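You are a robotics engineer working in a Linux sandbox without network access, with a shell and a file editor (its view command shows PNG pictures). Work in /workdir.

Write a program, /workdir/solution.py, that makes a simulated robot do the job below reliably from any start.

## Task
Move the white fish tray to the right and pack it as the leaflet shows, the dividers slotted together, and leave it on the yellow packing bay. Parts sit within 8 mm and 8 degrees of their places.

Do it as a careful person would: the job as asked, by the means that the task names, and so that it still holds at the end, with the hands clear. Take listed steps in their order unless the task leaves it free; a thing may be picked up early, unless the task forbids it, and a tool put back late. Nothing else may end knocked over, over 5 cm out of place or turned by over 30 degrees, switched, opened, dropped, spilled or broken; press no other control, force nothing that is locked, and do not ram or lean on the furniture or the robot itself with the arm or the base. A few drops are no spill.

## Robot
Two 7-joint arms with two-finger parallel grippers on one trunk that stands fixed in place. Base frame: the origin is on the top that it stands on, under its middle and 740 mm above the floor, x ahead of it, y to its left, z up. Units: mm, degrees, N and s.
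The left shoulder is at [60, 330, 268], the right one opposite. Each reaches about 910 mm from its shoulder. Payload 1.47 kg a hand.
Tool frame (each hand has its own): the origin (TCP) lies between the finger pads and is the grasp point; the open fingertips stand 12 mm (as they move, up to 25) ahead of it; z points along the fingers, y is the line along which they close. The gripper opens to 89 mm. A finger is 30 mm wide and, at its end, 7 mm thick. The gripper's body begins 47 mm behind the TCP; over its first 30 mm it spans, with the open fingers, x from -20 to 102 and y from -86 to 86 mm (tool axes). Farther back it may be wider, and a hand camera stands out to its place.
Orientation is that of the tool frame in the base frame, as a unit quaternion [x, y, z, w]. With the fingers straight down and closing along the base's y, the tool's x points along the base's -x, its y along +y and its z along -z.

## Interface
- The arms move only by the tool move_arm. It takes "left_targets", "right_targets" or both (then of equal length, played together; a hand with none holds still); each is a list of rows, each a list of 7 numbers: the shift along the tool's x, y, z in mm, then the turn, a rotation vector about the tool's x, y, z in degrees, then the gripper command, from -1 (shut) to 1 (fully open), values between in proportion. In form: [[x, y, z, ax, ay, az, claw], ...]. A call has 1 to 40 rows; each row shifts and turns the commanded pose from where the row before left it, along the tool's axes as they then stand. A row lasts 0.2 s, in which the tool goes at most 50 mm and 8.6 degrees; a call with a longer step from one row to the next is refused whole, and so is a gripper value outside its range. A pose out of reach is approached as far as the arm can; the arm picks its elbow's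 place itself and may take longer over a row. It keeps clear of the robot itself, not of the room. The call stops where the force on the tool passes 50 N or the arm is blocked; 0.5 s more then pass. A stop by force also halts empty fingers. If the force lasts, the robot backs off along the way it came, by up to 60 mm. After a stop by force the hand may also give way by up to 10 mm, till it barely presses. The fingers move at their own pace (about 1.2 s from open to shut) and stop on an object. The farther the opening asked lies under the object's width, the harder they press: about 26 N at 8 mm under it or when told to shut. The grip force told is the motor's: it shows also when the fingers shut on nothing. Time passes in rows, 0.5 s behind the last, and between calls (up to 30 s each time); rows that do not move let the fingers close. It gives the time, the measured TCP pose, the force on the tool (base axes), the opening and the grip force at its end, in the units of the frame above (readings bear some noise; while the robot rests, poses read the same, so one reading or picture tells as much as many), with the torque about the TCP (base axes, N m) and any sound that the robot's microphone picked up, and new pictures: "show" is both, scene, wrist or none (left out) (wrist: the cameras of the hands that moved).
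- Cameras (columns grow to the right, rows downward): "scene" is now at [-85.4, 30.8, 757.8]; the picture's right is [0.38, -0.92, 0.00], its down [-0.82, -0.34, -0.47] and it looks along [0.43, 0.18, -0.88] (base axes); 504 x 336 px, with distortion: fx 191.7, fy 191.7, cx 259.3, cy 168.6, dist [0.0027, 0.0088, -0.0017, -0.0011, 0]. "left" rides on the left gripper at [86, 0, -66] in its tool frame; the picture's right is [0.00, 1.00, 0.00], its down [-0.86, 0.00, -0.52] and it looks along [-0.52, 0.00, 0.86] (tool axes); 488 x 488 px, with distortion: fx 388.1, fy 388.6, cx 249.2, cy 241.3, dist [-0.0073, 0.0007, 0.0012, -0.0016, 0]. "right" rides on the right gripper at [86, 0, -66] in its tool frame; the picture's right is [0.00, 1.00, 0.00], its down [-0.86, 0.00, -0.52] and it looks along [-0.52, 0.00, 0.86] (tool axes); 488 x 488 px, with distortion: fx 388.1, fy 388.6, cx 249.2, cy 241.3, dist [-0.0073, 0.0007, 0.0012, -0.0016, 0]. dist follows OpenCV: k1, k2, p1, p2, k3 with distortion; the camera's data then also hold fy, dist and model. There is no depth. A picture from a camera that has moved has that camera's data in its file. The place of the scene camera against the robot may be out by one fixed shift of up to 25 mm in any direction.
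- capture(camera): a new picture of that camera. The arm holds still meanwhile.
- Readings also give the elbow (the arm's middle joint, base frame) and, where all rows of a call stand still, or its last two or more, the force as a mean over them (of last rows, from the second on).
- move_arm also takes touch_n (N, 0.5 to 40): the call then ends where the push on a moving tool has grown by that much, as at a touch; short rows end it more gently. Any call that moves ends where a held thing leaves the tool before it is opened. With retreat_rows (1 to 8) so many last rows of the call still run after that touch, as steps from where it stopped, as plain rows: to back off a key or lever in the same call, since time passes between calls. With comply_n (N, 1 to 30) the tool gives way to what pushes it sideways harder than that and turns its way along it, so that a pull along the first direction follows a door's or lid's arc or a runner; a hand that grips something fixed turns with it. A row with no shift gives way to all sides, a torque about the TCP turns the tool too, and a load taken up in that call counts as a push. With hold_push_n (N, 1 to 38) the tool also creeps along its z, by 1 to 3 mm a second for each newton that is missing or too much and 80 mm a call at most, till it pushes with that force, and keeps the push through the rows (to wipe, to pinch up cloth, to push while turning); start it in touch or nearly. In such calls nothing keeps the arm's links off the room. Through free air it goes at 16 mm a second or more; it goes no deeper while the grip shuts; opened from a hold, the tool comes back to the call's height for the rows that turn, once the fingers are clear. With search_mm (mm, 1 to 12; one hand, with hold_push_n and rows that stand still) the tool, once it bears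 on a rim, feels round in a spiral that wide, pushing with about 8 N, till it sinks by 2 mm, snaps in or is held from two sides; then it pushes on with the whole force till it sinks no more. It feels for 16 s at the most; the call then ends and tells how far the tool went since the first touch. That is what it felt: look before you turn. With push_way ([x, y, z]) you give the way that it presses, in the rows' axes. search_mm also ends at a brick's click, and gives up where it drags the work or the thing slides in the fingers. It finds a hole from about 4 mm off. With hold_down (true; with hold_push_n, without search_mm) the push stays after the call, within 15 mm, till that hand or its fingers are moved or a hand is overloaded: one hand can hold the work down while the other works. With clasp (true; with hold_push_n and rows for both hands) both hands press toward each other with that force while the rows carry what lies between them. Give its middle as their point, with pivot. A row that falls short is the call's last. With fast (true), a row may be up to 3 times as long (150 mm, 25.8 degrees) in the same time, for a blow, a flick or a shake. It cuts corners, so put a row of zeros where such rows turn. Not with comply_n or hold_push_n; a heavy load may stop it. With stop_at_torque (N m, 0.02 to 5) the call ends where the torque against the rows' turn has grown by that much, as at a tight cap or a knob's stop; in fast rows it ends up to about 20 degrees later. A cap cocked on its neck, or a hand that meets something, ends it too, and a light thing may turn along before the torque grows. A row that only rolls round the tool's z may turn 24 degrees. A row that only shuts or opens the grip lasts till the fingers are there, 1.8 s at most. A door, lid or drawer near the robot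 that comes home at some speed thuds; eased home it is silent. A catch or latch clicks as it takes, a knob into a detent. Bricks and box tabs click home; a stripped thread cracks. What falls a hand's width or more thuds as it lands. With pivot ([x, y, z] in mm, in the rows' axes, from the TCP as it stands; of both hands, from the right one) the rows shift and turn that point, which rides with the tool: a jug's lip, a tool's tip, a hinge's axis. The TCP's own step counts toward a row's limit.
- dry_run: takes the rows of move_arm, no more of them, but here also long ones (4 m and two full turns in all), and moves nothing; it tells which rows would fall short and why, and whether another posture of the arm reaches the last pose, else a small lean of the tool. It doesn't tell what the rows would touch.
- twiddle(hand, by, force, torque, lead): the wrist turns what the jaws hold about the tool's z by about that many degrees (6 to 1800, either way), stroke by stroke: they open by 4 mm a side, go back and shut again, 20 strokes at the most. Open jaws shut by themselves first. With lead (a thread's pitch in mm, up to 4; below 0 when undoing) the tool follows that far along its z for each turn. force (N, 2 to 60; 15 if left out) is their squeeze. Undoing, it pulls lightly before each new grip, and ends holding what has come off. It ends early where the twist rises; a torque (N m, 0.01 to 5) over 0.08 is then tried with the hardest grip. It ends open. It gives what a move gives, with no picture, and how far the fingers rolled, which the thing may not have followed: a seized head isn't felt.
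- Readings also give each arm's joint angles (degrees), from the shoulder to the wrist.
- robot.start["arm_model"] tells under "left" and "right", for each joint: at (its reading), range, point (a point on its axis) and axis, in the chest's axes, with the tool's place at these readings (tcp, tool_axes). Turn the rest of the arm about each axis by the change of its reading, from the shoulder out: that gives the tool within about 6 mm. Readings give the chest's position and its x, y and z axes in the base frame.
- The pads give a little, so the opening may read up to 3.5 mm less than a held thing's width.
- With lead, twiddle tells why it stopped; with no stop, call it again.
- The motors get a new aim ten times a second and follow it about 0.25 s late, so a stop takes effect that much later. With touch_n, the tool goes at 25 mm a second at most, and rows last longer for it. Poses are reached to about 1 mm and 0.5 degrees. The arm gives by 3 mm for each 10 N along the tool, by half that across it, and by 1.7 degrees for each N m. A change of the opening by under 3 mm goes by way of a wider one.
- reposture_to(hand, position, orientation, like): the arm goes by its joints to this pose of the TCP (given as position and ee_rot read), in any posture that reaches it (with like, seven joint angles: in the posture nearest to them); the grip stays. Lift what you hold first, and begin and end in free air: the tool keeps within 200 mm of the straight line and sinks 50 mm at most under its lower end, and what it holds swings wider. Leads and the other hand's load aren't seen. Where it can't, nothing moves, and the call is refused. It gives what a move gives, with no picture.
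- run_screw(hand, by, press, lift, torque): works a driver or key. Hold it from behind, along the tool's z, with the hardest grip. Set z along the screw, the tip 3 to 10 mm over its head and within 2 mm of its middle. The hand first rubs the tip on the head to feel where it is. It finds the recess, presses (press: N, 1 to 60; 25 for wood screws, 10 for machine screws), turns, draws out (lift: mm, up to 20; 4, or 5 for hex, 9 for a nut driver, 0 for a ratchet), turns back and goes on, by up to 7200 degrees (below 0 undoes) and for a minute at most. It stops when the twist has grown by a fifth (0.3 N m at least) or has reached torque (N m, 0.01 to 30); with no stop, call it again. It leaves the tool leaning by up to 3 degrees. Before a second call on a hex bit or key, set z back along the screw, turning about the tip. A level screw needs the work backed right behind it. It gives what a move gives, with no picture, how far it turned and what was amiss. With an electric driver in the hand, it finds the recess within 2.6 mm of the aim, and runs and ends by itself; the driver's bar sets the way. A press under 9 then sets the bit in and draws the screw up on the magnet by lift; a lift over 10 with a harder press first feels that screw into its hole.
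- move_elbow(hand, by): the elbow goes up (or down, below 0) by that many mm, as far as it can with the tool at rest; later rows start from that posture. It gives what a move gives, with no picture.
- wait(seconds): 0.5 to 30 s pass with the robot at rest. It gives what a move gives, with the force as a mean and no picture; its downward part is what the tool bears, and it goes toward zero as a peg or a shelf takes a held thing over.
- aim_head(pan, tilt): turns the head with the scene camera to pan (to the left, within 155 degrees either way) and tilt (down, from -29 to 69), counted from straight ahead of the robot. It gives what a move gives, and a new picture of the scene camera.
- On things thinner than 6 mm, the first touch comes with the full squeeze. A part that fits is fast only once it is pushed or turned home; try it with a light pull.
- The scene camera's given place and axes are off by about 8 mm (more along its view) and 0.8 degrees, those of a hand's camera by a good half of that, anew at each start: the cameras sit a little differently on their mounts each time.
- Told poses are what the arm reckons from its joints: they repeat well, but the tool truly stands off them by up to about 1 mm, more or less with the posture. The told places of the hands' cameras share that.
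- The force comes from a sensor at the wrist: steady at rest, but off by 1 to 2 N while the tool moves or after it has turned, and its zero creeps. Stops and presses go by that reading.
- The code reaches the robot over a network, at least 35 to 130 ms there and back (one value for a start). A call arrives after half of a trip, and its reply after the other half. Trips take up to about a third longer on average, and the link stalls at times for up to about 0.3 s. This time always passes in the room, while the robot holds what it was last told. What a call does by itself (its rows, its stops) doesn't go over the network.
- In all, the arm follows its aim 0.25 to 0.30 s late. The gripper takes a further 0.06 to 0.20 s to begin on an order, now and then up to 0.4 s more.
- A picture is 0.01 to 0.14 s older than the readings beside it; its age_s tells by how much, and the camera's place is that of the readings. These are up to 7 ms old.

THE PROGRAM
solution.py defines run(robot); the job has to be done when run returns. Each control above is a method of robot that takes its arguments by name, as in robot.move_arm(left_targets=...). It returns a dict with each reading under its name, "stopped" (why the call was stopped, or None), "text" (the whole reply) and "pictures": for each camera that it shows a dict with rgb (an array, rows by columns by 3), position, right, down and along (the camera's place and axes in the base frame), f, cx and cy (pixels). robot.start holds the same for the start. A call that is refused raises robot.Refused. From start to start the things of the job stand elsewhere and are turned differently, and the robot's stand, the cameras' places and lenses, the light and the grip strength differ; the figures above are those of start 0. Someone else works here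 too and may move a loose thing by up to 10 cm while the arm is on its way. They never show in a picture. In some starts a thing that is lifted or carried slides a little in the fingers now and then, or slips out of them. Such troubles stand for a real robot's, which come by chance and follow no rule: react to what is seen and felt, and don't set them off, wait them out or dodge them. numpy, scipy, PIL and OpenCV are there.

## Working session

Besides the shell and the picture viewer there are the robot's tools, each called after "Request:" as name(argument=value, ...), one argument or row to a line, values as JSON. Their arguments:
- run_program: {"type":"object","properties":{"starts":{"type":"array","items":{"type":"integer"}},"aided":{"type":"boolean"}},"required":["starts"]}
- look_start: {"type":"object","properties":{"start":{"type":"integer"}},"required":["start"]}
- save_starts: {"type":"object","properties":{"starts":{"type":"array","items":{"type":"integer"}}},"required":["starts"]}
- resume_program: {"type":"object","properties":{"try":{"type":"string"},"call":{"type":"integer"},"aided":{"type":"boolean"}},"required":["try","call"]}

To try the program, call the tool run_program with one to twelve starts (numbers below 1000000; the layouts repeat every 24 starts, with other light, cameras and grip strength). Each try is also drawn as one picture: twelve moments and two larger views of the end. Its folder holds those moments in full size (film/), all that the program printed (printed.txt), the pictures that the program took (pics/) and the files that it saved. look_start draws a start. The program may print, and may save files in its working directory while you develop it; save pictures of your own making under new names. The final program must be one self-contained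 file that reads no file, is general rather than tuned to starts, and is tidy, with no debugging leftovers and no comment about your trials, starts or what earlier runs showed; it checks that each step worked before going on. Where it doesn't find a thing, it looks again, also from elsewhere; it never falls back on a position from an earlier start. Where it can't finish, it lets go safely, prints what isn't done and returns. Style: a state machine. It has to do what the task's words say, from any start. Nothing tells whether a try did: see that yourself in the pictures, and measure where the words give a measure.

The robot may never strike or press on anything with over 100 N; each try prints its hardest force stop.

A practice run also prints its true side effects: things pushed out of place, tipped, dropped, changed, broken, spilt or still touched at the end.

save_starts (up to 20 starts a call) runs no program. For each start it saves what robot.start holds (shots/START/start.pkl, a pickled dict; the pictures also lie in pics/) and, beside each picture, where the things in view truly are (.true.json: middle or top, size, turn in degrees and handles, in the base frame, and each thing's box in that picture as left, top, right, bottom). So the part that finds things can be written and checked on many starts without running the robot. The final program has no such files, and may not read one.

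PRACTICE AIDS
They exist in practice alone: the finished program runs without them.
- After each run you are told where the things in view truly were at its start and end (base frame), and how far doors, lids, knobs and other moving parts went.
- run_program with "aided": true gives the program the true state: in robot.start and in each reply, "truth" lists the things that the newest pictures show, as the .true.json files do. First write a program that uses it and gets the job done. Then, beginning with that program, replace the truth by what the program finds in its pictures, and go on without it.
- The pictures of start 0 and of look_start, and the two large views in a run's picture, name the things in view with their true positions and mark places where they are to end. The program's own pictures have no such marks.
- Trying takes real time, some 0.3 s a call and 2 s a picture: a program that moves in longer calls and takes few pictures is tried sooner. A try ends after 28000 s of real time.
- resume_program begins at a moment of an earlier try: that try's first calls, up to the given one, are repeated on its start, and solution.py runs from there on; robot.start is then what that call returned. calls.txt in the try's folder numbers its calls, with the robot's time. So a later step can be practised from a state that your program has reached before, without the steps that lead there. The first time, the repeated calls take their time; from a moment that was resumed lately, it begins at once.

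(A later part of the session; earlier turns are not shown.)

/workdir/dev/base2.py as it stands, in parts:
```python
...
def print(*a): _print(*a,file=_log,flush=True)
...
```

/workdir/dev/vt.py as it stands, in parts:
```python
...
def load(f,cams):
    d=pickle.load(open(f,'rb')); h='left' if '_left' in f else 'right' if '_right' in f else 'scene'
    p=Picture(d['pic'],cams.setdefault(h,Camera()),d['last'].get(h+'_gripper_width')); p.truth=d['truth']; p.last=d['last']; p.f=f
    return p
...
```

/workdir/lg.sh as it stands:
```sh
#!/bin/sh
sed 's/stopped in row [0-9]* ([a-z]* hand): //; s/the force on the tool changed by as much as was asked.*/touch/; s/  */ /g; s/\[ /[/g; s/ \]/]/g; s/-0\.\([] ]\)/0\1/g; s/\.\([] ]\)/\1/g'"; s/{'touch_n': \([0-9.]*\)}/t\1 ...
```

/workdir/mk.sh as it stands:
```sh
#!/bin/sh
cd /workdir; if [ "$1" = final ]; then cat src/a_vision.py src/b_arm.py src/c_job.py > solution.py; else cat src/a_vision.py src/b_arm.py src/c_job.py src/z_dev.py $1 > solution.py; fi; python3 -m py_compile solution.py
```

```bash
cd /workdir && sed -n 270,520p src/c_job.py; cat dev/judge.py dev/vt.py dev/slips.sh dev/kin.py
```

```text
    def search_tray(self):
        """Finds what lies out of place in the tray, and how to get at it."""
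        pictures = self.look_around(TRAY, self.tray.p)
        for picture in pictures:
            picture.hide_all_but(self.tray(TRAY.outlines[0][1]))
            for seen in self.placed.values():
                picture.hide_thing(seen)
        for kind in self.missing:
            self.part = part = find_lying(IN_TRAY.get(kind, kind), pictures, around(self.tray.p, 220))
            if not part:
                continue
            part.kind = kind
            if part.face.p[2] > FLOOR + (55 if kind in DIVIDERS else 45):
                return self.pick
            if kind in DIVIDERS and self.placed:
                self.part = self.placed[max(self.placed)]
                return self.pick
            goal = self.tray.p if kind in DIVIDERS else self.tray(self.seat.p)
            shift = (goal - part.face.p) * (1, 1, 0)
            if kind in DIVIDERS and np.linalg.norm(shift) < 14:
                return self.pick
            self.left.drag(part, shift)
            return self.inspect
        return self.find_part

    def search_table(self):
        """Finds the next part however it lies, and drags a fallen divider to where the hand has room."""
        for left in (RACK, STOCK, SPARE) if self.kind in DIVIDERS else (STOCK, RACK, SPARE):
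            target = self.beside_bay(left)
            pictures = self.look_around(self.kind, target)
            for picture in pictures:
                picture.hide(self.tray(MOUTH))
            self.part = part = find_lying(self.kind, pictures, around(target, 260))
            if not part:
                continue
            goal = part.face.p.copy()
            if self.kind in DIVIDERS and part.turns:
                limit = self.beside_bay(LANE if goal[1] > self.tray.p[1] else SPARE + 80)
                goal[1] = min(goal[1], limit[1])
            if self.make_room(part, goal):
                return self.inspect
            if part.face.p[1] - goal[1] > 12 and self.may_try(("drag", self.step), 5):
                self.left.drag(part, goal - part.face.p)
                return self.search_table
            return self.pick
        raise Setback(f"no {self.kind.name} is to be seen")

    def jostle(self):
        """Slides a hemmed-in part to and fro, which makes room for the fingers beside it."""
        across = place(yaw=self.part.face.yaw)((0, 16, 0))
        self.left.drag(self.part, across, -across, 0 * across)
        return self.inspect

    def hand_over(self):
        """Turns the part's top toward the right hand, which takes it the right way up."""
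        top = self.left.held.R[:, 2]
        spot, turn = self.beside_bay(SPARE + 100) + 260 * UP, place(yaw=180 * (top[1] > 0.7))
        self.right.unwind(PARKED)
        self.left.rise(spot[2])
        self.left.unwind(place(*spot) @ turn)
        self.left.move(place(*spot, roll=-45 if abs(top[1]) > 0.7 else -90) @ turn)
        pose = facing(self.left.pose @ self.left.held)
        upright = Sighting(self.part.kind, Pose())
        side = -1 if top[1] <= 0.7 else 1
        hand = pose @ grasp(upright, side * hand_gap(upright.kind))
        self.right.asked_opening = upright.width + 18
        self.right.move(hand @ place(z=120), hand @ place(z=35), exact=True)
        if not self.right.feel(hand):
            raise Setback(f"the right hand met the {upright.kind.name}")
        self.right.grip(max(upright.width - 7, 0))
        if not -3 < self.right.opening - upright.width < 4:
            raise Setback(f"the fingers missed the {upright.kind.name}")
        self.right.held = self.right.pose.inverse() @ pose
        self.right.held.p[1] = 0
        self.left.let_go(7)
        self.left.move(self.left.pose + (0, 100, 60))
        self.left.unwind(viewpoint(self.beside_bay(LANE), 520, pitch=22))
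        return self.set_aside

    def set_aside(self):
        """Puts the held part down level on a free part of the table, to be picked afresh."""
        arm = self.right if self.right.held else self.left
        if arm is self.left:
            self.right.unwind(PARKED)
        held = Sighting(self.part.kind, arm.held)
        spot = place(*self.beside_bay(SPARE - 45 * (self.tries["aside"] % 3))) + held.depth * UP
        self.tries["aside"] += 1
        hand = spot @ held.face.inverse()
        arm.move(hand + (RIM + 20) * UP, hand + 25 * UP, stride=22, exact=True)
        arm.feel(hand + -12 * UP, stride=2, force=5)
        arm.let_go(14)
        self.leeway = 0.0
        self.take_watch()
        return self.inspect

    def recover(self):
        """After a setback: goes on with what a hand still holds, else frees the hands and looks again."""
        for arm in (self.right, self.left):
            if arm.held:
                arm.grip(arm.asked_opening)
            if not arm.still_holds():
                arm.grip(arm.opening + 6)
                arm.move(arm.pose @ place(z=40), stride=10)
        for arm in (self.right, self.left):
            arm.rise(CLEAR_HEIGHT)
        if self.left.held and self.may_try(("deliver", self.step, self.tries[self.step]), 1):
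            return self.deliver()
        if self.left.held or self.right.held:
            return self.set_aside
        self.right.unwind(PARKED)
        return self.inspect if self.bay else self.find_bay

    def finish(self):
        """Sets down what is still held, takes the hands clear and tells what is not done."""
        for arm in (self.right, self.left):
            with suppress(Setback, self.robot.Refused):
                if arm.held:
                    arm.feel(arm.pose.at_height(tip_reach(arm.opening)))
                if arm.held or arm.pose.p[2] < CLEAR_HEIGHT - 10:
                    arm.let_go(8)
        self.leeway = 0.0
        if not (self.tray and agree(self.tray, self.berth, 15, 5)):
            print("Not done: the tray is not on the packing bay")
        for step, (kind, seat) in enumerate(LEAFLET):
            if step not in self.placed or not agree(self.placed[step].pose, self.tray @ seat, 8, 8):
                print(f"Not done: part {step + 1} ({kind.name}) is not in its place")
        return None

    # ---- choices

    def beside_bay(self, left):
        return np.array([self.berth.p[0], self.bay.p[1] + left, 0.0])

    def in_tray(self, seen):
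        return np.all(abs(self.tray.inverse()(seen.pose.p)[:2]) < np.array(TRAY.size[:2]) / 2)

    def make_room(self, part, spot):
        """Has the tray slid aside if the knuckles could not pass it to grip the part at that spot."""
        needed = 53 if part.width < 10 else 92
        gap = self.berth.inverse()(spot)[1] - TRAY.size[1] / 2
        if not -TRAY.size[1] / 2 < gap < needed:
            return False
        self.leeway += needed + 10 - gap
        return True

    def part_grasp(self):
        """How to grip the part, so that the hand has room where the part is to go."""
        if self.part.turns:
            return grasp(self.part, hand_gap(self.part.kind))
        if self.part.kind in DIVIDERS:
            return grasp(self.part, 28 * (self.part.kind is SHORT))
        return grasp(self.part, pitch=-15 * (self.seat.p[0] < 0))

    def deliver(self):
        """The state that deals with the part in the left hand."""
        if self.part.turns:
            return self.hand_over
        if self.part.kind is not self.kind or self.part in self.placed.values():
            return self.set_aside
        return self.slot_in if self.kind in DIVIDERS else self.lay_in

    # ---- looks

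    def survey(self, kind, view, unwind=False):
        """A picture by the left camera, fit for seeking a thing of that kind."""
        if view.p[1] < self.right.pose.p[1] + 220:
            self.right.unwind(PARKED)
        self.left.asked_opening = FULL_OPENING
        if unwind:
            self.left.unwind(view)
        else:
            self.left.move(view)
        picture = self.left.look()
        if kind is SHORT:
            picture.hide_tape(self.bay)
        return picture

    def look_around(self, kind, target):
        views = viewpoint(target, 480, pitch=26), viewpoint(target, 460, 65, 10), viewpoint(target, 460, -45, 15)
        return [self.survey(kind, view, unwind=view is views[0]) for view in views]

    def locate_tray(self):
        """Finds the tray with the left camera and returns the picture that shows it."""
        spots = [self.beside_bay(left) for left in (-220, 0, -380)]
        for spot in ([self.tray.p] if self.tray else []) + spots:
            picture = self.survey(TRAY, viewpoint(spot, 520, pitch=22))
            with suppress(Setback):
                self.track_tray(picture)
                return picture
        raise Setback("the tray is not to be seen")

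    def track_tray(self, picture):
        found = [fit([Sighting(TRAY, self.tray)], [picture])] if self.tray else []
        if not found or found[0].match < 0.6:
            found += find_standing(TRAY, picture, (150, 520, -300, 420), least=0.4)
        best = max(found, key=lambda seen: seen.match, default=None)
        if not best or best.match < 0.4 or best.in_view < 0.6:
            raise Setback("the tray is not where it was")
        self.tray = facing(best.pose)

    def take_watch(self):
        """Puts the right hand where its camera sees the tray from the side."""
        view = viewpoint(self.tray.p + 90 * UP, 480, -62, -22)
        if not agree(self.right.pose, view, 10, 3):
            self.right.asked_opening = FULL_OPENING
            self.right.move(view)

    def watch(self):
        self.take_watch()
        return self.right.look()

    def check_seats(self, top_view, side_view):
        """Notes which parts are in their places."""
        for picture in (top_view, side_view):
            picture.hide_all_but(self.tray(MOUTH))
        self.placed = {}
        for step, (kind, seat) in enumerate(LEAFLET):
            goal = Sighting(kind, self.tray @ seat)
            if kind in DIVIDERS:
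                seen = fit([Sighting(kind, goal.pose, (0, 3, 3, 0, 0, 2))], [top_view, side_view], (8, 4, 2))
                limits = (4.5, 2) if step == self.step == 0 else (8, 5)
            else:
                seen = fit([Sighting(IN_TRAY.get(kind, kind), goal.pose, (8, 8, 0, 0, 0, 8))], [top_view])
                limits = (6.5, 7) if self.tries[step] < 4 else (30, 30)
            if seen.match > 0.35 and agree(seen.pose, goal.pose, *limits):
                self.placed[step] = seen

    def check_hold(self, picture, reaches):
        """Measures how the part has slid in the left hand."""
        arm = self.left
        expected = arm.pose @ arm.held
        seen = Sighting(IN_TRAY.get(self.kind, self.kind), expected, (3, 0.5, 3, 0.3, 2, 0.3))
        fit([align(seen, [picture], (20, 0, 5, 0, 4, 0))], [picture], reaches)
        if seen.match < 0.5:
            raise Setback(f"the {self.kind.name} is not in the hand as it should be")
        arm.held = arm.held.nudged(expected.step_to(seen.pose) * (1, 0, 1, 0, 1, 0))
        if not agree(arm.held.inverse(), self.first_hold.inverse(), 14, 12):
            raise Setback(f"the {self.kind.name} has slid too far in the fingers")


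def run(robot):
    Job(robot).run()
import sys,glob,pickle,re,numpy as np
sys.path[:0]=['/workdir/src']
from a_vision import place
GOAL={'long':[(0,0,56,0)],'short':[(58.4,0,56,90),(-58.4,0,56,90)],'ice':[(0,56.5,33,0),(0,-56.5,33,0)],'salmon':[(116.7,-56.5,36,0),(-116.7,56.5,36,0)],'cod':[(116.7,56.5,36,0),(-116.7,-56.5,36,0)]}
def judge(things):
    t=[t for t in things if 'tray' in t['name']][0]; T=place(*t['centre'][:2],0,(t['yaw']+90)%180-90); out=[]
    for n,gs in GOAL.items():
        for g in gs:
            c=[(np.linalg.norm(T.inverse()(x['centre'])-g[:3]),max(abs((x['yaw']-T.yaw-g[3]+90)%180-90),x.get('tilt',0))) for x in things if n in x['name']]
            out.append((n,)+min(c,default=(999,0)))
    d=max(o[1] for o in out); a=max(o[2] for o in out)
    return ('OK  ' if d<8 and a<8 else 'FAIL')+f' tray {t["centre"][:2]} {T.yaw:.0f} worst {d:.1f} mm {a:.0f} deg '+' '.join(f'{o[0]}:{o[1]:.0f}/{o[2]:.0f}' for o in out if o[1]>4 or o[2]>4)
if __name__=='__main__':
    for r in sorted(glob.glob(f'/workdir/runs/{sys.argv[1]}_start*'),key=lambda r:int(r.split('start')[-1])):
        f=sorted(glob.glob(r+'/snap*left_inspect.pkl'))
        print(r.split('/')[-1],judge(pickle.load(open(f[-1],'rb'))['truth']) if f else None,'|',open(r+'/printed.txt').read().replace('\n','; ')[:250])
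import sys,glob,pickle,json,time
sys.path[:0]=['/workdir/src','/workdir/dev']
from a_vision import *
from mont import mont
np.set_printoptions(precision=2,suppress=True,linewidth=200)
KINDS={'bay':BAY,'tray':TRAY,'long':LONG,'short':SHORT,'ice':ICE,'salmon':SALMON,'cod':COD}
def fold(a): return (a+90)%180-90
def load(f,cams):
    d=pickle.load(open(f,'rb')); h='left' if '_left' in f else 'right' if '_right' in f else 'scene'
    p=Picture(d['pic'],cams.setdefault(h,Camera()),d['last'].get(h+'_gripper_width')); p.truth=d['truth']; p.last=d['last']; p.f=f
    return p
def truths(truth,name):
    out=[]
    for t in truth:
        if name in t['name']:
            if 'top' in t: out.append(place(*t['top'],fold(t['yaw']+90)))
            elif t['tilt']<3: out.append(place(*t['centre'][:2],t['centre'][2]-t['size'][2]/2,fold(t['yaw'])))
    return out
def err(pose,ts):
    if not ts: return np.full(4,999.)
    t=min(ts,key=lambda t:np.linalg.norm(t.p-pose.p)); return np.r_[pose.p-t.p,fold(pose.yaw-t.yaw)]
def draw(p,ss,sc=2):
    im=cv2.resize(np.asarray(p.data['rgb'])[:,:,::-1],None,fx=sc,fy=sc,interpolation=cv2.INTER_CUBIC)
    T=lambda u:((u+.5)*sc-.5)
    for s in ss:
        for c,v,_ in s.kind.outlines:
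            cv2.polylines(im,[cv2.convexHull((T(p.project(s.pose(v)))*16).astype(np.int32))],True,(255,0,255),1,cv2.LINE_AA,4)
            e=Edges(p,(c,v,_),s.pose,4)
            for u,m in zip(e.pixels,e.misses(s.pose)): cv2.circle(im,tuple((T(u)*16).astype(int)),24,(0,255,0) if abs(m)<.7 else (0,0,255),-1,cv2.LINE_AA,4)
    return im
def calibrated(pat='runs/00[67]_*'):
    C={}
    for r in sorted(glob.glob(pat)):
        cams=C[r]={}
        P=[load(f,cams) for f in sorted(glob.glob(r+'/snap*_bay.pkl')+glob.glob(r+'/snap*_tray.pkl'))]
        b=Sighting(BAY,search(BAY,P[0],(200,500,100,450),range(-6,7,3))[0]); fit([b],P,cameras=[cams['left']])
        print(r,cams['left'].mount,err(b.pose,truths(P[0].truth,'bay')),round(b.match,2))
    return C
import re
def runcams(r,upto=None):
    """cameras as the run calibrated them"""
    cams={'left':Camera(),'right':Camera()}
    ms=[np.array(eval(l.split('mount')[1])) for l in open(r+'/log.txt') if 'mount' in l]
    cams['left'].mount=ms[0]; cams['right'].mount=ms[1] if len(ms)>1 else np.zeros(6)
    for h in cams:
        fs=sorted(glob.glob(r+f'/snap*_{h}_*.pkl'))
        if fs: load(fs[0],cams)
    return cams
def runbay(r):
    l=[l for l in open(r+'/log.txt') if 'fit packing bay' in l][0]; v=np.array(re.search(r'\[(.*?)\]',l)[1].split(),float); return place(*v[:4])
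#!/bin/sh
for d in /workdir/runs/$1_start*; do r=$(basename $d); /workdir/lg.sh $r | sed 's/ j \[[^]]*\]//; s/; the commanded.*//' | awk -v r=$r '/^STATE/{st=$2" "$4} /move/{ if (/left the tool/) {print r, st; print prev; print; n=1; k=0}; prev=$0} n&&/TRUE/&&!/leaflet/{print; if(++k>2)n=0} /STATE (slot|lay)/{n=0}'; done
import pickle,numpy as np
from scipy.spatial.transform import Rotation as Rot
from scipy.optimize import least_squares
from base import down
M=pickle.load(open('/workdir/shots/0/start.pkl','rb'))['arm_model']
def fk(h,q,pts=False):
    m=M[h]; R=np.eye(3); t=np.zeros(3); P=[];A=[]
    for a,p,ax,qi in zip(m['at'],m['point'],m['axis'],q):
        p=np.array(p);ax=np.array(ax)/np.linalg.norm(ax)
        P.append(R@p+t+[0,0,268]);A.append(R@ax)
        r=Rot.from_rotvec(ax*np.radians(qi-a)).as_matrix()
        t=t+R@(p-r@p); R=R@r
    out=(R@np.array(m['tcp'])+t+[0,0,268],R@np.array(m['tool_axes']).T)
    return out+(np.array(P),np.array(A)) if pts else out
def ik(h,p,R,q0=None):
    if q0 is None:
        az=np.degrees(np.arctan2(p[1]-(330 if h=='left' else -330),p[0]-60)); yaw=np.degrees(np.arctan2(R[1,0],R[0,0]))
        q0=[-az,-10,0,130,0,60,yaw-az] if h=='left' else [az,-10,0,130,0,60,az-yaw]
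    def f(q):
        a,B=fk(h,q); return np.r_[a-p,300*Rot.from_matrix(B@R.T).as_rotvec(),0.05*q[2]]
    r=least_squares(f,q0); return r.x,r.cost
if __name__=='__main__':
    np.set_printoptions(precision=1,suppress=True)
    print(fk('left',[0]*7,True))
    for p in [(205,332,50),(205,332,150),(205,332,220),(205,218,50),(265,275,100),(265,275,220),(325,275,220),(162,620,30),(535,735,30)]:
        for yaw,pitch in [(0,0),(0,-15),(0,15),(90,0)]:
            q,c=ik('left',np.array(p,float),down(yaw,pitch)); print(p,yaw,pitch,q,round(c,1))
```

```bash
cd /workdir && ./mk.sh && python3 -m pyflakes solution.py 2>&1 | head; python3 -c "
import pickle
d=pickle.load(open('shots/0/start.pkl','rb')); print(d.keys())"; ls shots
```

```text
python3.13: No module named pyflakes
dict_keys(['stopped', 'text', 'clock', 'left_position', 'left_ee_rot', 'left_wrist_force', 'left_wrist_torque', 'left_gripper_width', 'left_grip_force', 'left_joint angles', 'left_elbow', 'right_position', 'right_ee_rot', 'right_wrist_force', 'right_wrist_torque', 'right_gripper_width', 'right_grip_force', 'right_joint angles', 'right_elbow', 'chest position', 'chest axes', 'head pan, tilt', 'pictures', 'arm_model'])
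0
1
10
11
12
13
14
15
16
17
18
19
2
20
21
22
23
3
4
5
6
7
8
9
```

Request:
run_program(
  starts=[23,109,110,111,112,113],
  aided=true,
)

```text
start 23: the program ran to its end; ended at 481 s after 283 calls; force stops 0; side effects: none; picture: runs/018_start23/film.png
truly, at the start (base frame, mm): yellow packing bay top [365.0, 275.0, 0.0], turned 90.0 degrees; white fish tray middle [293.0, -87.0, 55.0], turned 179.0 degrees; long divider middle [385.0, 471.0, 41.0], turned -180.0 degrees; short divider middle [385.0, 505.0, 41.0], turned -180.0 degrees; short divider middle [385.0, 539.0, 41.0], turned -180.0 degrees; salmon portion middle [512.0, 606.0, 15.0], turned 179.0 degrees; cod portion middle [391.0, 721.0, 15.0], turned -178.0 degrees; small ice pack middle [522.0, 732.0, 12.0], turned 174.0 degrees; salmon portion middle [250.0, 595.0, 15.0], turned -175.0 degrees; cod portion middle [389.0, 629.0, 15.0], turned -170.0 degrees; small ice pack middle [270.0, 732.0, 12.0], turned 176.0 degrees; leaflet middle [73.0, 628.0, 133.0], turned 92.0 degrees
truly, at the end (base frame, mm): yellow packing bay top [365.0, 275.0, 0.0], turned 90.0 degrees; white fish tray middle [367.0, 277.0, 55.0], turned 180.0 degrees; long divider middle [366.0, 277.0, 56.0], turned -180.0 degrees; short divider middle [425.0, 278.0, 56.0], turned -90.0 degrees; short divider middle [307.0, 276.0, 56.0], turned -90.0 degrees; salmon portion middle [483.0, 219.0, 36.0], turned -179.0 degrees; cod portion middle [250.0, 219.0, 36.0], turned 180.0 degrees; small ice pack middle [367.0, 332.0, 33.0], turned 179.0 degrees; salmon portion middle [250.0, 331.0, 36.0], turned -180.0 degrees; cod portion middle [484.0, 333.0, 36.0], turned 180.0 degrees; small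 ice pack middle [366.0, 219.0, 33.0], turned 180.0 degrees
pick: stopped in row 1 (left hand): the held thing left the tool; the commanded pose is now the measured one
lay_in: the salmon portion is not in the hand as it should be

start 109: the program ran to its end; ended at 909 s after 547 calls; force stops 0; side effects: none; picture: runs/018_start109/film.png
truly, at the start (base frame, mm): yellow packing bay top [315.0, 275.0, 0.0], turned 90.0 degrees; white fish tray middle [306.0, 72.0, 55.0], turned 178.0 degrees; long divider middle [335.0, 471.0, 41.0], turned -180.0 degrees; short divider middle [335.0, 505.0, 41.0], turned -180.0 degrees; short divider middle [335.0, 539.0, 41.0], turned -180.0 degrees; salmon portion middle [464.0, 610.0, 15.0], turned 173.0 degrees; cod portion middle [316.0, 701.0, 15.0], turned -180.0 degrees; small ice pack middle [468.0, 724.0, 12.0], turned 154.0 degrees; salmon portion middle [194.0, 608.0, 15.0], turned -168.0 degrees; cod portion middle [347.0, 602.0, 15.0], turned -179.0 degrees; small ice pack middle [200.0, 715.0, 12.0], turned -180.0 degrees; leaflet middle [-9.0, 652.0, 133.0], turned 94.0 degrees
truly, at the end (base frame, mm): white fish tray middle [341.0, 278.0, 55.0], turned -180.0 degrees; long divider middle [341.0, 279.0, 56.0], turned 180.0 degrees; short divider middle [400.0, 279.0, 56.0], turned -90.0 degrees; short divider middle [283.0, 279.0, 56.0], turned -90.0 degrees; salmon portion middle [458.0, 223.0, 36.0], turned 179.0 degrees; cod portion middle [316.0, 701.0, 15.0], turned -180.0 degrees; small ice pack middle [339.0, 336.0, 33.0], turned -180.0 degrees; salmon portion middle [343.0, -109.0, 15.0], turned -180.0 degrees; small ice pack middle [341.0, 221.0, 33.0], turned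 -180.0 degrees
pick: the fingers missed the salmon portion
lay_in: the salmon portion is not in the hand as it should be
lay_in: the salmon portion does not go into its cell
set_aside: the right arm does not reach its goal
pick: stopped in row 5 (left hand): the held thing left the tool; the commanded pose is now the measured one
lay_in: the salmon portion is not in the hand as it should be
lay_in: the salmon portion is not in the hand as it should be
set_aside: the right arm does not reach its goal
lay_in: the salmon portion is not in the hand as it should be
lay_in: the salmon portion is not in the hand as it should be
set_aside: the right arm does not reach its goal
lay_in: the salmon portion is not in the hand as it should be
lay_in: the salmon portion is not in the hand as it should be
set_aside: the right arm does not reach its goal
pick: stopped in row 5 (left hand): the held thing left the tool; the commanded pose is now the measured one
lay_in: the salmon portion is not in the hand as it should be
lay_in: the salmon portion is not in the hand as it should be
set_aside: the right arm does not reach its goal
recover: the right arm does not reach its goal
recover: the right arm does not reach its goal
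recover: the right arm does not reach its goal
recover: the right arm does not reach its goal
recover: the right arm does not reach its goal
recover: the right arm does not reach its goal
recover: the right arm does not reach its goal
recover: the right arm does not reach its goal
Not done: part 7 (salmon portion) is not in its place
Not done: part 8 (cod portion) is not in its place
Not done: part 9 (cod portion) is not in its place

start 110: the program ran to its end; ended at 409 s after 241 calls; force stops 0; side effects: none; picture: runs/018_start110/film.png
truly, at the start (base frame, mm): yellow packing bay top [365.0, 225.0, 0.0], turned 90.0 degrees; white fish tray middle [320.0, -47.0, 55.0], turned 161.0 degrees; long divider middle [385.0, 421.0, 41.0], turned -180.0 degrees; short divider middle [385.0, 455.0, 41.0], turned -180.0 degrees; short divider middle [385.0, 489.0, 41.0], turned -180.0 degrees; salmon portion middle [511.0, 561.0, 15.0], turned 176.0 degrees; cod portion middle [383.0, 676.0, 15.0], turned -147.0 degrees; small ice pack middle [530.0, 672.0, 12.0], turned 168.0 degrees; salmon portion middle [253.0, 552.0, 15.0], turned -178.0 degrees; cod portion middle [380.0, 560.0, 15.0], turned -177.0 degrees; small ice pack middle [248.0, 644.0, 12.0], turned 174.0 degrees; leaflet middle [62.0, 615.0, 133.0], turned 84.0 degrees
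truly, at the end (base frame, mm): white fish tray middle [366.0, 227.0, 55.0], turned 180.0 degrees; long divider middle [368.0, 226.0, 56.0], turned -180.0 degrees; short divider middle [426.0, 227.0, 56.0], turned -90.0 degrees; short divider middle [310.0, 226.0, 56.0], turned -90.0 degrees; salmon portion middle [483.0, 172.0, 36.0], turned 179.0 degrees; cod portion middle [246.0, 171.0, 36.0], turned 179.0 degrees; small ice pack middle [365.0, 282.0, 33.0], turned 180.0 degrees; salmon portion middle [249.0, 284.0, 36.0], turned -179.0 degrees; cod portion middle [483.0, 284.0, 36.0], turned 179.0 degrees; small ice pack middle [365.0, 170.0, 33.0], turned 179.0 degrees

start 111: the program ran to its end; ended at 448 s after 252 calls; force stops 0; side effects: none; picture: runs/018_start111/film.png
truly, at the start (base frame, mm): yellow packing bay top [315.0, 275.0, 0.0], turned 90.0 degrees; white fish tray middle [302.0, 22.0, 55.0], turned 178.0 degrees; long divider middle [335.0, 471.0, 41.0], turned -180.0 degrees; short divider middle [335.0, 505.0, 41.0], turned -180.0 degrees; short divider middle [335.0, 539.0, 41.0], turned -180.0 degrees; salmon portion middle [477.0, 612.0, 15.0], turned -170.0 degrees; cod portion middle [331.0, 736.0, 15.0], turned 171.0 degrees; small ice pack middle [480.0, 722.0, 12.0], turned 165.0 degrees; salmon portion middle [207.0, 612.0, 15.0], turned 178.0 degrees; cod portion middle [331.0, 629.0, 15.0], turned -179.0 degrees; small ice pack middle [211.0, 707.0, 12.0], turned 178.0 degrees; leaflet middle [12.0, 647.0, 133.0], turned 83.0 degrees
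truly, at the end (base frame, mm): yellow packing bay top [315.0, 275.0, 0.0], turned 90.0 degrees; white fish tray middle [341.0, 277.0, 55.0], turned 180.0 degrees; long divider middle [343.0, 277.0, 56.0], turned -180.0 degrees; short divider middle [401.0, 277.0, 56.0], turned -90.0 degrees; short divider middle [284.0, 277.0, 56.0], turned -90.0 degrees; salmon portion middle [458.0, 220.0, 36.0], turned -179.0 degrees; cod portion middle [224.0, 220.0, 36.0], turned 179.0 degrees; small ice pack middle [341.0, 333.0, 33.0], turned -180.0 degrees; salmon portion middle [224.0, 333.0, 36.0], turned 180.0 degrees; cod portion middle [458.0, 332.0, 36.0], turned 179.0 degrees; small ice pack middle [342.0, 221.0, 33.0], turned 180.0 degrees
lay_in: the salmon portion does not go into its cell

start 112: the program ran to its end; ended at 521 s after 310 calls; force stops 0; side effects: none; picture: runs/018_start112/film.png
truly, at the start (base frame, mm): yellow packing bay top [365.0, 275.0, 0.0], turned 90.0 degrees; white fish tray middle [318.0, -27.0, 55.0], turned 159.0 degrees; long divider middle [385.0, 471.0, 41.0], turned -180.0 degrees; short divider middle [385.0, 505.0, 41.0], turned -180.0 degrees; short divider middle [385.0, 539.0, 41.0], turned -180.0 degrees; salmon portion middle [528.0, 616.0, 15.0], turned -180.0 degrees; cod portion middle [393.0, 700.0, 15.0], turned -178.0 degrees; small ice pack middle [519.0, 726.0, 12.0], turned 174.0 degrees; salmon portion middle [229.0, 600.0, 15.0], turned -171.0 degrees; cod portion middle [376.0, 622.0, 15.0], turned -176.0 degrees; small ice pack middle [210.0, 696.0, 12.0], turned 174.0 degrees; leaflet middle [33.0, 662.0, 133.0], turned 88.0 degrees
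truly, at the end (base frame, mm): yellow packing bay top [365.0, 275.0, 0.0], turned 90.0 degrees; white fish tray middle [365.0, 277.0, 55.0], turned -180.0 degrees; long divider middle [366.0, 276.0, 56.0], turned -180.0 degrees; short divider middle [425.0, 276.0, 56.0], turned -90.0 degrees; short divider middle [307.0, 276.0, 56.0], turned -90.0 degrees; salmon portion middle [482.0, 223.0, 36.0], turned 178.0 degrees; cod portion middle [248.0, 221.0, 36.0], turned 180.0 degrees; small ice pack middle [364.0, 333.0, 33.0], turned -179.0 degrees; salmon portion middle [246.0, 332.0, 36.0], turned 180.0 degrees; cod portion middle [481.0, 334.0, 36.0], turned -179.0 degrees; small ice pack middle [364.0, 221.0, 33.0], turned 180.0 degrees
lay_in: stopped in row 3 (left hand): the held thing left the tool; the commanded pose is now the measured one
lay_in: stopped in row 3 (left hand): the held thing left the tool; the commanded pose is now the measured one
pick: the fingers missed the cod portion
lay_in: the cod portion is not in the hand as it should be

start 113: the program ran to its end; ended at 988 s after 501 calls; force stops 0; side effects: none; picture: runs/018_start113/film.png
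truly, at the start (base frame, mm): yellow packing bay top [365.0, 275.0, 0.0], turned 90.0 degrees; white fish tray middle [287.0, 24.0, 55.0], turned 173.0 degrees; long divider middle [401.0, 448.0, 35.0], turned -173.0 degrees; short divider middle [385.0, 505.0, 41.0], turned -180.0 degrees; short divider middle [385.0, 539.0, 41.0], turned -180.0 degrees; salmon portion middle [515.0, 602.0, 15.0], turned 155.0 degrees; cod portion middle [372.0, 736.0, 15.0], turned 169.0 degrees; small ice pack middle [508.0, 714.0, 12.0], turned -180.0 degrees; salmon portion middle [250.0, 607.0, 15.0], turned -175.0 degrees; cod portion middle [390.0, 609.0, 15.0], turned -179.0 degrees; small ice pack middle [224.0, 696.0, 12.0], turned 176.0 degrees; leaflet middle [56.0, 672.0, 133.0], turned 91.0 degrees
truly, at the end (base frame, mm): yellow packing bay top [365.0, 275.0, 0.0], turned 90.0 degrees; white fish tray middle [365.0, 277.0, 55.0], turned -180.0 degrees; long divider middle [364.0, 277.0, 56.0], turned -180.0 degrees; short divider middle [422.0, 276.0, 56.0], turned -90.0 degrees; short divider middle [306.0, 276.0, 56.0], turned 90.0 degrees; salmon portion middle [515.0, 602.0, 15.0], turned 155.0 degrees; cod portion middle [372.0, 736.0, 15.0], turned 169.0 degrees; small ice pack middle [508.0, 714.0, 12.0], turned -180.0 degrees; salmon portion middle [250.0, 607.0, 15.0], turned -175.0 degrees; cod portion middle [390.0, 609.0, 15.0], turned -179.0 degrees; small ice pack middle [224.0, 696.0, 12.0], turned 176.0 degrees
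slot_in: the long divider has slid too far in the fingers
slot_in: the long divider has slid too far in the fingers
Not done: part 3 (short divider) is not in its place
Not done: part 4 (ice pack) is not in its place
Not done: part 5 (ice pack) is not in its place
Not done: part 6 (salmon portion) is not in its place
Not done: part 7 (salmon portion) is not in its place
Not done: part 8 (cod portion) is not in its place
Not done: part 9 (cod portion) is not in its place
```

```bash
cd /workdir && ./lg.sh 018_start109 | sed 's/ j \[[^]]*\]//' | awk '/STATE find_part step 6/{c++} c>=1{print; n++} n>75{exit}' | cut -c1-230
```

```text
STATE find_part step 6 cpu 11
 #179 repo l 0 312.9 [336.1 666.7 380.6 0.2 26.2 -0.1] F [0 -0.3 0] w 88.3 0.0 
 #180 snap050_left_find_part.pkl
 fit salmon portion [194.3 610.1 0 12.5 0 0] step [-4.4 -0.4 0 0 0 0.5] match 0.82 view 1.00 ERR [0.3 2.1 0 0.5] 
STATE approach step 6 cpu 11
 #181 move l 11 316.9 [196.9 612.1 107.6 12.3 -15.1 0] F [0.1 -0.1 0] w 66.5 0.1 
 #182 snap051_left_approach.pkl
 fit salmon portion [194 609.9 0 12.3 0 0] step [-0.3 -0.1 0 0 0 -0.1] match 0.89 view 1.00 ERR [0 1.9 0 0.3] 
STATE pick step 6 cpu 11
 #183 move l 3 318.3 [207.2 612.3 71.1 12.3 -15.1 0] F [0.4 0.6 0.4] w 66.5 0.0 
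 #184 move l 12 t4.0 321.3 [197.8 610.1 36.5 12.3 -15.1 0] F [0.2 -0.1 -0.1] w 66.5 0.0 
 #185 move l 2 322.7 [197.7 610.2 36.5 12.5 -15.1 0] F [-0.1 -0.2 0.1] w 45.5 0.0 
SETBACK the fingers missed the salmon portion
STATE recover step 6 cpu 11
 #186 move r 2 323.7 [472.4 29.8 349.3 -62.1 -22 -0.1] F [0.2 0.9 -0.4] w 88.8 0.0 
 #187 move r 4 325.1 [479.4 16.5 385.9 -62.1 -22 -0.1] F [0.4 0.9 -0.6] w 88.8 0.0 
 #188 move l 2 326.4 [197.7 610.3 36.5 12.5 -15 0] F [0 0 -0.2] w 51.5 0.1 
 #189 move l 4 327.8 [207.3 611.7 75.1 12.4 -15 0] F [0.2 0 0] w 51.5 0.1 
 #190 move l 7 329.8 [207.7 611.9 199.6 12.5 -15 0] F [-0.3 0.1 -0.4] w 51.5 0.0 
 #191 repo r 0 332.9 [330.2 -420 330.3 -0.3 0.1 0.1] F [0.1 0.4 0.2] w 88.8 0.1 
STATE inspect step 6 cpu 11
 #192 move l 13 336.3 [368.5 277.8 419.5 -0.2 22.1 0.2] F [-0.4 0 -0.5] w 88.3 0.1 
 #193 snap052_left_inspect.pkl
 TRUE salmon portion [163 686 15 1 0]
 fit fish tray [340.7 278.9 0 0.1 0 0] step [-0.4 0.3 0 0 0 0] match 0.92 view 1.00 ERR [-0.3 0.9 0 0.1] 
 #194 move r 14 340.6 [469.2 32 348.3 -61.9 -22.1 -0.2] F [0.3 1.2 -0.7] w 88.8 0.1 
 #195 snap053_right_inspect.pkl
 fit fish tray [340.7 278.9 0 0.1 0 0] step [0 0 0 0 0 0] match 0.78 view 1.00 ERR [-0.3 0.9 0 0.1] 
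 mount [3.58, -10.2, 2.17, -0.6, -0.14, -0.31]
 fit long divider [340.7 280.1 17.3 -0.1 0 0] step [0 1.2 -3.7 0 0 -0.2] match 0.71 view 0.95 ERR [-0.3 1.1 -3.7 -0.1] 
 fit short divider [399.7 279 21.4 90.2 0 0] step [0 -0.6 0.4 0 0 0] match 0.88 view 0.85 ERR [-0.3 0 0.4 0.2] 
 fit short divider [283.3 278.7 21.8 90.3 0 0] step [0 -0.9 0.8 0 0 0.1] match 0.65 view 0.85 ERR [0.3 -0.3 0.8 0.3] 
 fit ice pack [340.4 221.9 21 0.2 0 0] step [-0.4 -0.5 0 0 0 0.1] match 0.97 view 1.00 ERR [-0.6 0.9 0 0.2] 
 fit ice pack [337.3 337.8 21 -0.2 0 0] step [-3.2 2.4 0 0 0 -0.3] match 1.00 view 1.00 ERR [-1.7 1.8 0 -0.2] 
 fit salmon portion [459 224.6 21 -0.5 0 0] step [1.5 1.9 0 0 0 -0.6] match 0.78 view 1.00 ERR [1 1.6 0 0.5] 
 fit salmon portion [223.9 335.1 21 0.1 0 0] step [0 0 0 0 0 0] match 0.02 view 1.00 ERR [-234.1 112.1 0 1.1] 
 fit cod portion [448.9 334.6 21 -0.6 0 0] step [-8.4 -1.1 0 0 0 -0.7] match 0.07 view 1.00 ERR [101.9 -267.4 21 -1.6] 
 fit cod portion [212.8 225.1 21 0.7 0 0] step [-11.3 3 0 0 0 0.5] match 0.08 view 1.00 ERR [-134.2 -376.9 21 -0.3] 
STATE find_part step 6 cpu 11
 #196 repo l 0 344.1 [337 665.7 380.7 -0.1 25.8 -0.1] F [0 -0.3 -0.2] w 88.3 0.0 
 #197 snap054_left_find_part.pkl
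 fit salmon portion [163.2 687.2 0 1 0 0] step [-3.3 -0.2 0 0 0 1] match 0.81 view 1.00 ERR [0.2 1.2 0 0] 
STATE approach step 6 cpu 12
 #198 move l 11 348.1 [167.9 688.4 106.6 1.2 -14.7 0.2] F [-0.1 -0.4 -0.3] w 66.5 0.1 
 #199 snap055_left_approach.pkl
 fit salmon portion [162.8 687.4 0 0.9 0 0] step [-0.4 0.2 0 0 0 -0.1] match 0.93 view 1.00 ERR [-0.2 1.4 0 -0.1] 
STATE pick step 6 cpu 12
 #200 move l 3 349.5 [175.5 687.6 70.7 0.7 -15.2 -0.1] F [0 0 -0.2] w 66.5 0.1 
 #201 move l 12 t4.0 352.5 [166.6 687.3 36.7 0.7 -15.1 -0.1] F [-0.1 0 0.1] w 66.5 0.1 
 #202 move l 2 354.1 [166.6 687.2 36.8 1.2 -14.8 0] F [0.1 0.3 0.1] w 52.0 21.7 
 #203 move l 4 355.6 [172.6 687.1 60.8 1.2 -14.8 0] F [-0.3 -0.3 -1.6] w 52.0 21.8 
 #204 move l 5 357.2 [166.7 687 167.4 1.3 -14.8 0] F [-0.1 0 -1.9] w 52.0 21.9 
STATE lay_in step 6 cpu 12
 #205 move l 17 361.2 [225.8 332.3 165.6 0 -15.1 4.1] F [-0.2 0.2 -1.3] w 52.0 21.8 
 #206 snap056_right_lay_in.pkl
 TRUE salmon portion [222 334 144 0 4]
 fit fish tray [340.7 278.9 0 0.1 0 0] step [0 0 0 0 0 0] match 0.77 view 1.00 ERR [-0.3 0.9 0 0.1] 
 #207 snap057_left_lay_in.pkl
 TRUE salmon portion [458 223 36 -1 0]
 fit salmon portion [189 335.7 121.1 -0.2 18.8 4] step [3 0.1 6 0 -2.3 0] match 0.27 view 0.78 ERR [-37.9 0.7 -8.7 -1.6] cover 1.00
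SETBACK the salmon portion is not in the hand as it should be
STATE recover step 6 cpu 12
 #208 move r 2 363.4 [469.2 32.4 347.9 -61.9 -22.1 -0.2] F [0.2 0.8 -0.6] w 88.8 0.0 
 #209 move r 4 364.8 [476.3 19.1 384.6 -61.9 -21.9 -0.2] F [0.2 1 -0.4] w 88.8 0.1 
 #210 move l 2 365.8 [225.7 332.9 165.5 0.2 -15.1 4.1] F [-0.2 0 -1.5] w 52.0 21.8 
 #211 move l 2 367.6 [225.7 332.9 200.4 0.2 -15.1 4.1] F [0 -0.2 -1.6] w 52.0 22.1 
STATE lay_in step 6 cpu 12
 #212 move l 2 368.6 [227.6 332.3 166.4 0.1 -14.7 4.3] F [0 -0.2 -1.4] w 52.0 22.1 
 #213 move r 2 369.6 [471.4 33 349.1 -61.7 -21.9 0.1] F [0.3 0.8 -0.5] w 88.8 0.0 
 #214 snap058_right_lay_in.pkl
 TRUE salmon portion [224 333 145 0 4]
 fit fish tray [340.5 278.9 0 0.1 0 0] step [-0.2 0 0 0 0 0] match 0.76 view 1.00 ERR [-0.5 0.9 0 0.1] 
 #215 snap059_left_lay_in.pkl
 fit salmon portion [212.6 334.8 125.1 0.2 -1.2 4.2] step [15.5 -0.6 5 0 12.4 0.4] match 0.52 view 0.82 ERR [-11.1 0.7 -4.9 0.3] cover 1.00
 #216 move l 2 371.1 [237.8 332.4 159.8 0.6 -13.7 4] F [-0.4 0.1 -1.3] w 52.0 21.3 
 #217 move l 29 t4.0 374.3 [238.1 332.3 128.4 0.5 -13.4 3.6] F [0 0.1 -1.5] w 52.0 22.0 STOP touch
```

```bash
cd /workdir && ./lg.sh 018_start113 | sed 's/ j \[[^]]*\]//' | awk '/STATE pick step 0/{c++} c>=1{print; n++} n>60{exit}' | cut -c1-230; ./lg.sh 018_start113 | grep STATE | awk '{printf "%s:%s ",$2,$4}'
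```

```text
STATE pick step 0 cpu 3
 #40 move l 5 67.7 [355.7 440.8 113.1 7 0.3 -0.1] F [0.6 -1.2 -0.9] w 17.5 0.0 
 #41 move l 12 t4.0 70.7 [356 440.4 78.5 7 -0.2 -0.3] F [-0.4 0.2 0.2] w 17.5 0.0 
 #42 move l 2 72.3 [356 440.4 78.4 6.5 -0.2 -0.3] F [-0.2 0.1 0.2] w 4.2 23.3 
 #43 move l 4 73.7 [356.7 440.9 103.5 6.5 -0.2 -0.3] F [0 -0.1 -0.3] w 4.2 23.3 
 #44 move l 5 75.3 [355.3 440.6 204.4 6.4 -0.2 -0.3] F [0 0.2 -0.2] w 4.2 23.9 
STATE slot_in step 0 cpu 3
 #45 move l 9 77.7 [365.3 247.2 198.8 20.3 0 -0.1] F [-0.1 -0.2 -0.2] w 4.2 24.2 
 #46 snap015_right_slot_in.pkl
 TRUE long divider [408 264 155 20 0]
 fit fish tray [363.9 246.9 0 0.2 0 0] step [0.1 0 0 0 0 0] match 0.61 view 1.00 ERR [-2.1 -1.1 0 0.2] 
 fit long divider [405.5 264.1 119 20.6 0.2 2.1] step [-1.5 1.7 -0.5 1.9 0 0.1] match 0.95 view 0.99 ERR [-2.1 -1.1 -1 0.6] cover 0.95
SETBACK the long divider has slid too far in the fingers
STATE recover step 0 cpu 4
 #47 move r 2 78.8 [495.6 -2.6 349 -61.8 -22.2 0.1] F [0.1 0 0.2] w 88.9 0.0 
 #48 move r 4 80.2 [502.2 -15.9 385.6 -61.8 -22.1 0.2] F [0.3 0.1 0.3] w 88.9 0.1 
 #49 move l 2 81.2 [365.4 247.7 198.6 20.3 0 -0.2] F [-0.3 0 0.1] w 4.2 23.3 
 #50 move l 1 82.0 [365.3 247.4 200.2 20.3 0 -0.2] F [-0.2 -0.1 -0.1] w 4.2 23.8 
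STATE slot_in step 0 cpu 4
 #51 move l 3 83.2 [323.6 231.8 204.1 20.1 -0.2 -0.2] F [-0.1 -0.1 0.1] w 4.2 23.5 
 #52 move r 2 84.3 [495.7 0.2 348.9 -62.3 -22.2 -0.1] F [0.6 0 0.4] w 88.9 0.0 
 #53 snap016_right_slot_in.pkl
 TRUE long divider [366 248 162 20 0]
 fit fish tray [364.1 247 0 0.3 0 0] step [0.2 0.1 0 0 0 0] match 0.63 view 1.00 ERR [-1.9 -1 0 0.3] 
 fit long divider [363.8 248.1 125.7 20.3 0.2 1.8] step [-0.6 1.3 -0.4 1.6 -0.3 -0.1] match 0.94 view 0.95 ERR [-2 -1 -1.3 0.3] cover 0.95
SETBACK the long divider has slid too far in the fingers
STATE recover step 0 cpu 4
 #54 move r 2 85.5 [495.5 0.4 349.2 -62.3 -22.2 0] F [0.3 0 0.4] w 88.9 0.1 
 #55 move r 4 86.9 [502.4 -13 386.3 -62.3 -22.2 0] F [0.4 0 0.4] w 88.9 0.1 
 #56 move l 2 87.9 [323.6 231.9 204.7 20.2 -0.2 -0.2] F [0.1 0 0] w 4.2 23.6 
STATE set_aside step 0 cpu 4
 #57 repo r 0 90.9 [329.9 -420.1 329.5 0 -0.1 0] F [-0.1 0.1 0.3] w 88.9 0.1 
 #58 move l 19 95.3 [320 -66.7 104.4 -0.3 -0.3 -0.6] F [-0.1 0.2 0] w 4.2 23.4 
 #59 move l 1 96.1 [321.4 -67.1 103.8 -0.3 -0.6 -0.1] F [-0.3 0 0] w 4.2 23.9 
 #60 move l 19 t5 99.7 [322.1 -67.8 78.4 -0.3 -0.3 -0.1] F [0 0.3 0.7] w 4.2 23.4 STOP touch
 #61 move l 8 t5 100.9 [321.6 -67.4 78.3 -0.3 -0.5 -0.1] F [0.2 0.1 0.7] w 4.2 23.5 STOP touch
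 #62 move l 2 101.9 [321.6 -67.3 78.2 -0.3 -0.5 -0.1] F [0.4 -0.2 -0.2] w 8.0 0.0 
 #63 move l 2 103.2 [321.7 -67.5 78.2 -0.3 -0.2 -0.3] F [0.2 -0.3 0.1] w 17.9 0.0 
 #64 move l 4 104.6 [321.8 -66.7 108.3 -0.3 -0.2 -0.5] F [0.2 -0.1 0] w 17.9 0.0 
 #65 move l 5 106.2 [321.3 -67.2 200.1 -0.3 -0.2 -0.3] F [-0.3 -0.6 0.2] w 17.9 0.0 
 #66 move r 13 109.4 [495.8 0.7 349.2 -62 -22 -0.3] F [0.3 -0.4 0.2] w 88.9 0.1 
STATE inspect step 0 cpu 4
 #67 move l 12 112.4 [391.5 247.5 419.3 -0.3 21.8 -0.4] F [0.2 -0.1 0.6] w 88.5 0.1 
 #68 snap017_left_inspect.pkl
 TRUE long divider [367 -67 35 0 0]
 fit fish tray [365.3 246.3 0 0.3 0 0] step [1.1 -0.7 0 0 0 0] match 0.93 view 1.00 ERR [-0.7 -1.7 0 0.3] 
STATE move_tray step 0 cpu 4
 #69 move l 9 114.9 [406.9 349.5 433.9 60.6 15.1 -0.1] F [0 -0.5 0.3] w 88.5 0.1 
 #70 move r 12 117.9 [366.5 120.7 144.5 0.2 0.2 0.1] F [-0.3 0 0.3] w 49.8 0.0 
 #71 snap018_left_move_tray.pkl
 fit fish tray [365.2 245.6 0 0.3 0 0] step [0 -0.6 0 0 0 0] match 0.93 view 0.93 ERR [-0.8 -2.4 0 0.3] 
 #72 move r 19 t4.0 122.4 [367.2 121.9 87.9 0.1 0.2 0.1] F [0 -0.1 0.3] w 49.8 0.1 
 #73 snap019_left_move_tray.pkl
 fit fish tray [365.3 245.6 0 0.3 0 0] step [0.1 0 0 0 0 0] match 0.90 view 0.93 ERR [-0.7 -2.4 0 0.3] 
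 #74 move r 2 123.9 [367.5 120.9 87.8 0.1 0.2 0.1] F [0.1 0 0.2] w 29.6 0.1 
 #75 move r 2 125.2 [367.5 121 87.8 0.1 0.2 0.2] F [-0.2 0 0.4] w 23.9 5.6 
 #76 move r 1 126.0 [372.3 123.3 87.7 0.1 -0.2 -0.1] F [-0.1 -0.3 0.1] w 23.9 5.0 
 #77 move l 1 126.8 [406.2 345.1 432.7 59.9 15.2 0] F [0 0.2 0.5] w 88.5 0.0 
 #78 move r 1 127.6 [373.7 132.9 87.8 0.1 -0.3 -0.1] F [-0.1 -0.2 0] w 23.9 4.9 
 #79 snap020_left_move_tray.pkl
 TRUE white fish tray [372 259 55 0 0]
prepare:0 find_bay:0 inspect:0 move_tray:0 inspect:0 find_part:0 approach:0 pick:0 slot_in:0 recover:0 slot_in:0 recover:0 set_aside:0 inspect:0 move_tray:0 inspect:0 find_part:0 approach:0 pick:0 slot_in:0 inspect:0 find_part:1 approach:1 pick:1 slot_in:1 inspect:1 find_part:2 approach:2 pick:2 slot_in:2 inspect:2 search_tray:2 pick:2 slot_in:2 inspect:2 search_tray:2 pick:2 slot_in:2 inspect:2 search_tray:2 pick:2 slot_in:2 inspect:2 search_tray:2 pick:2 slot_in:2 inspect:2 search_tray:2 pick:2 slot_in:2 inspect:2 search_tray:2 pick:2 slot_in:2 inspect:2 search_tray:2 pick:2 slot_in:2 inspect:2 search_tray:2 pick:2 slot_in:2 inspect:2 search_tray:2 pick:2 slot_in:2 inspect:2 search_tray:2 pick:2 slot_in:2 inspect:2 search_tray:2 pick:2 slot_in:2 inspect:2 finish:2 
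```

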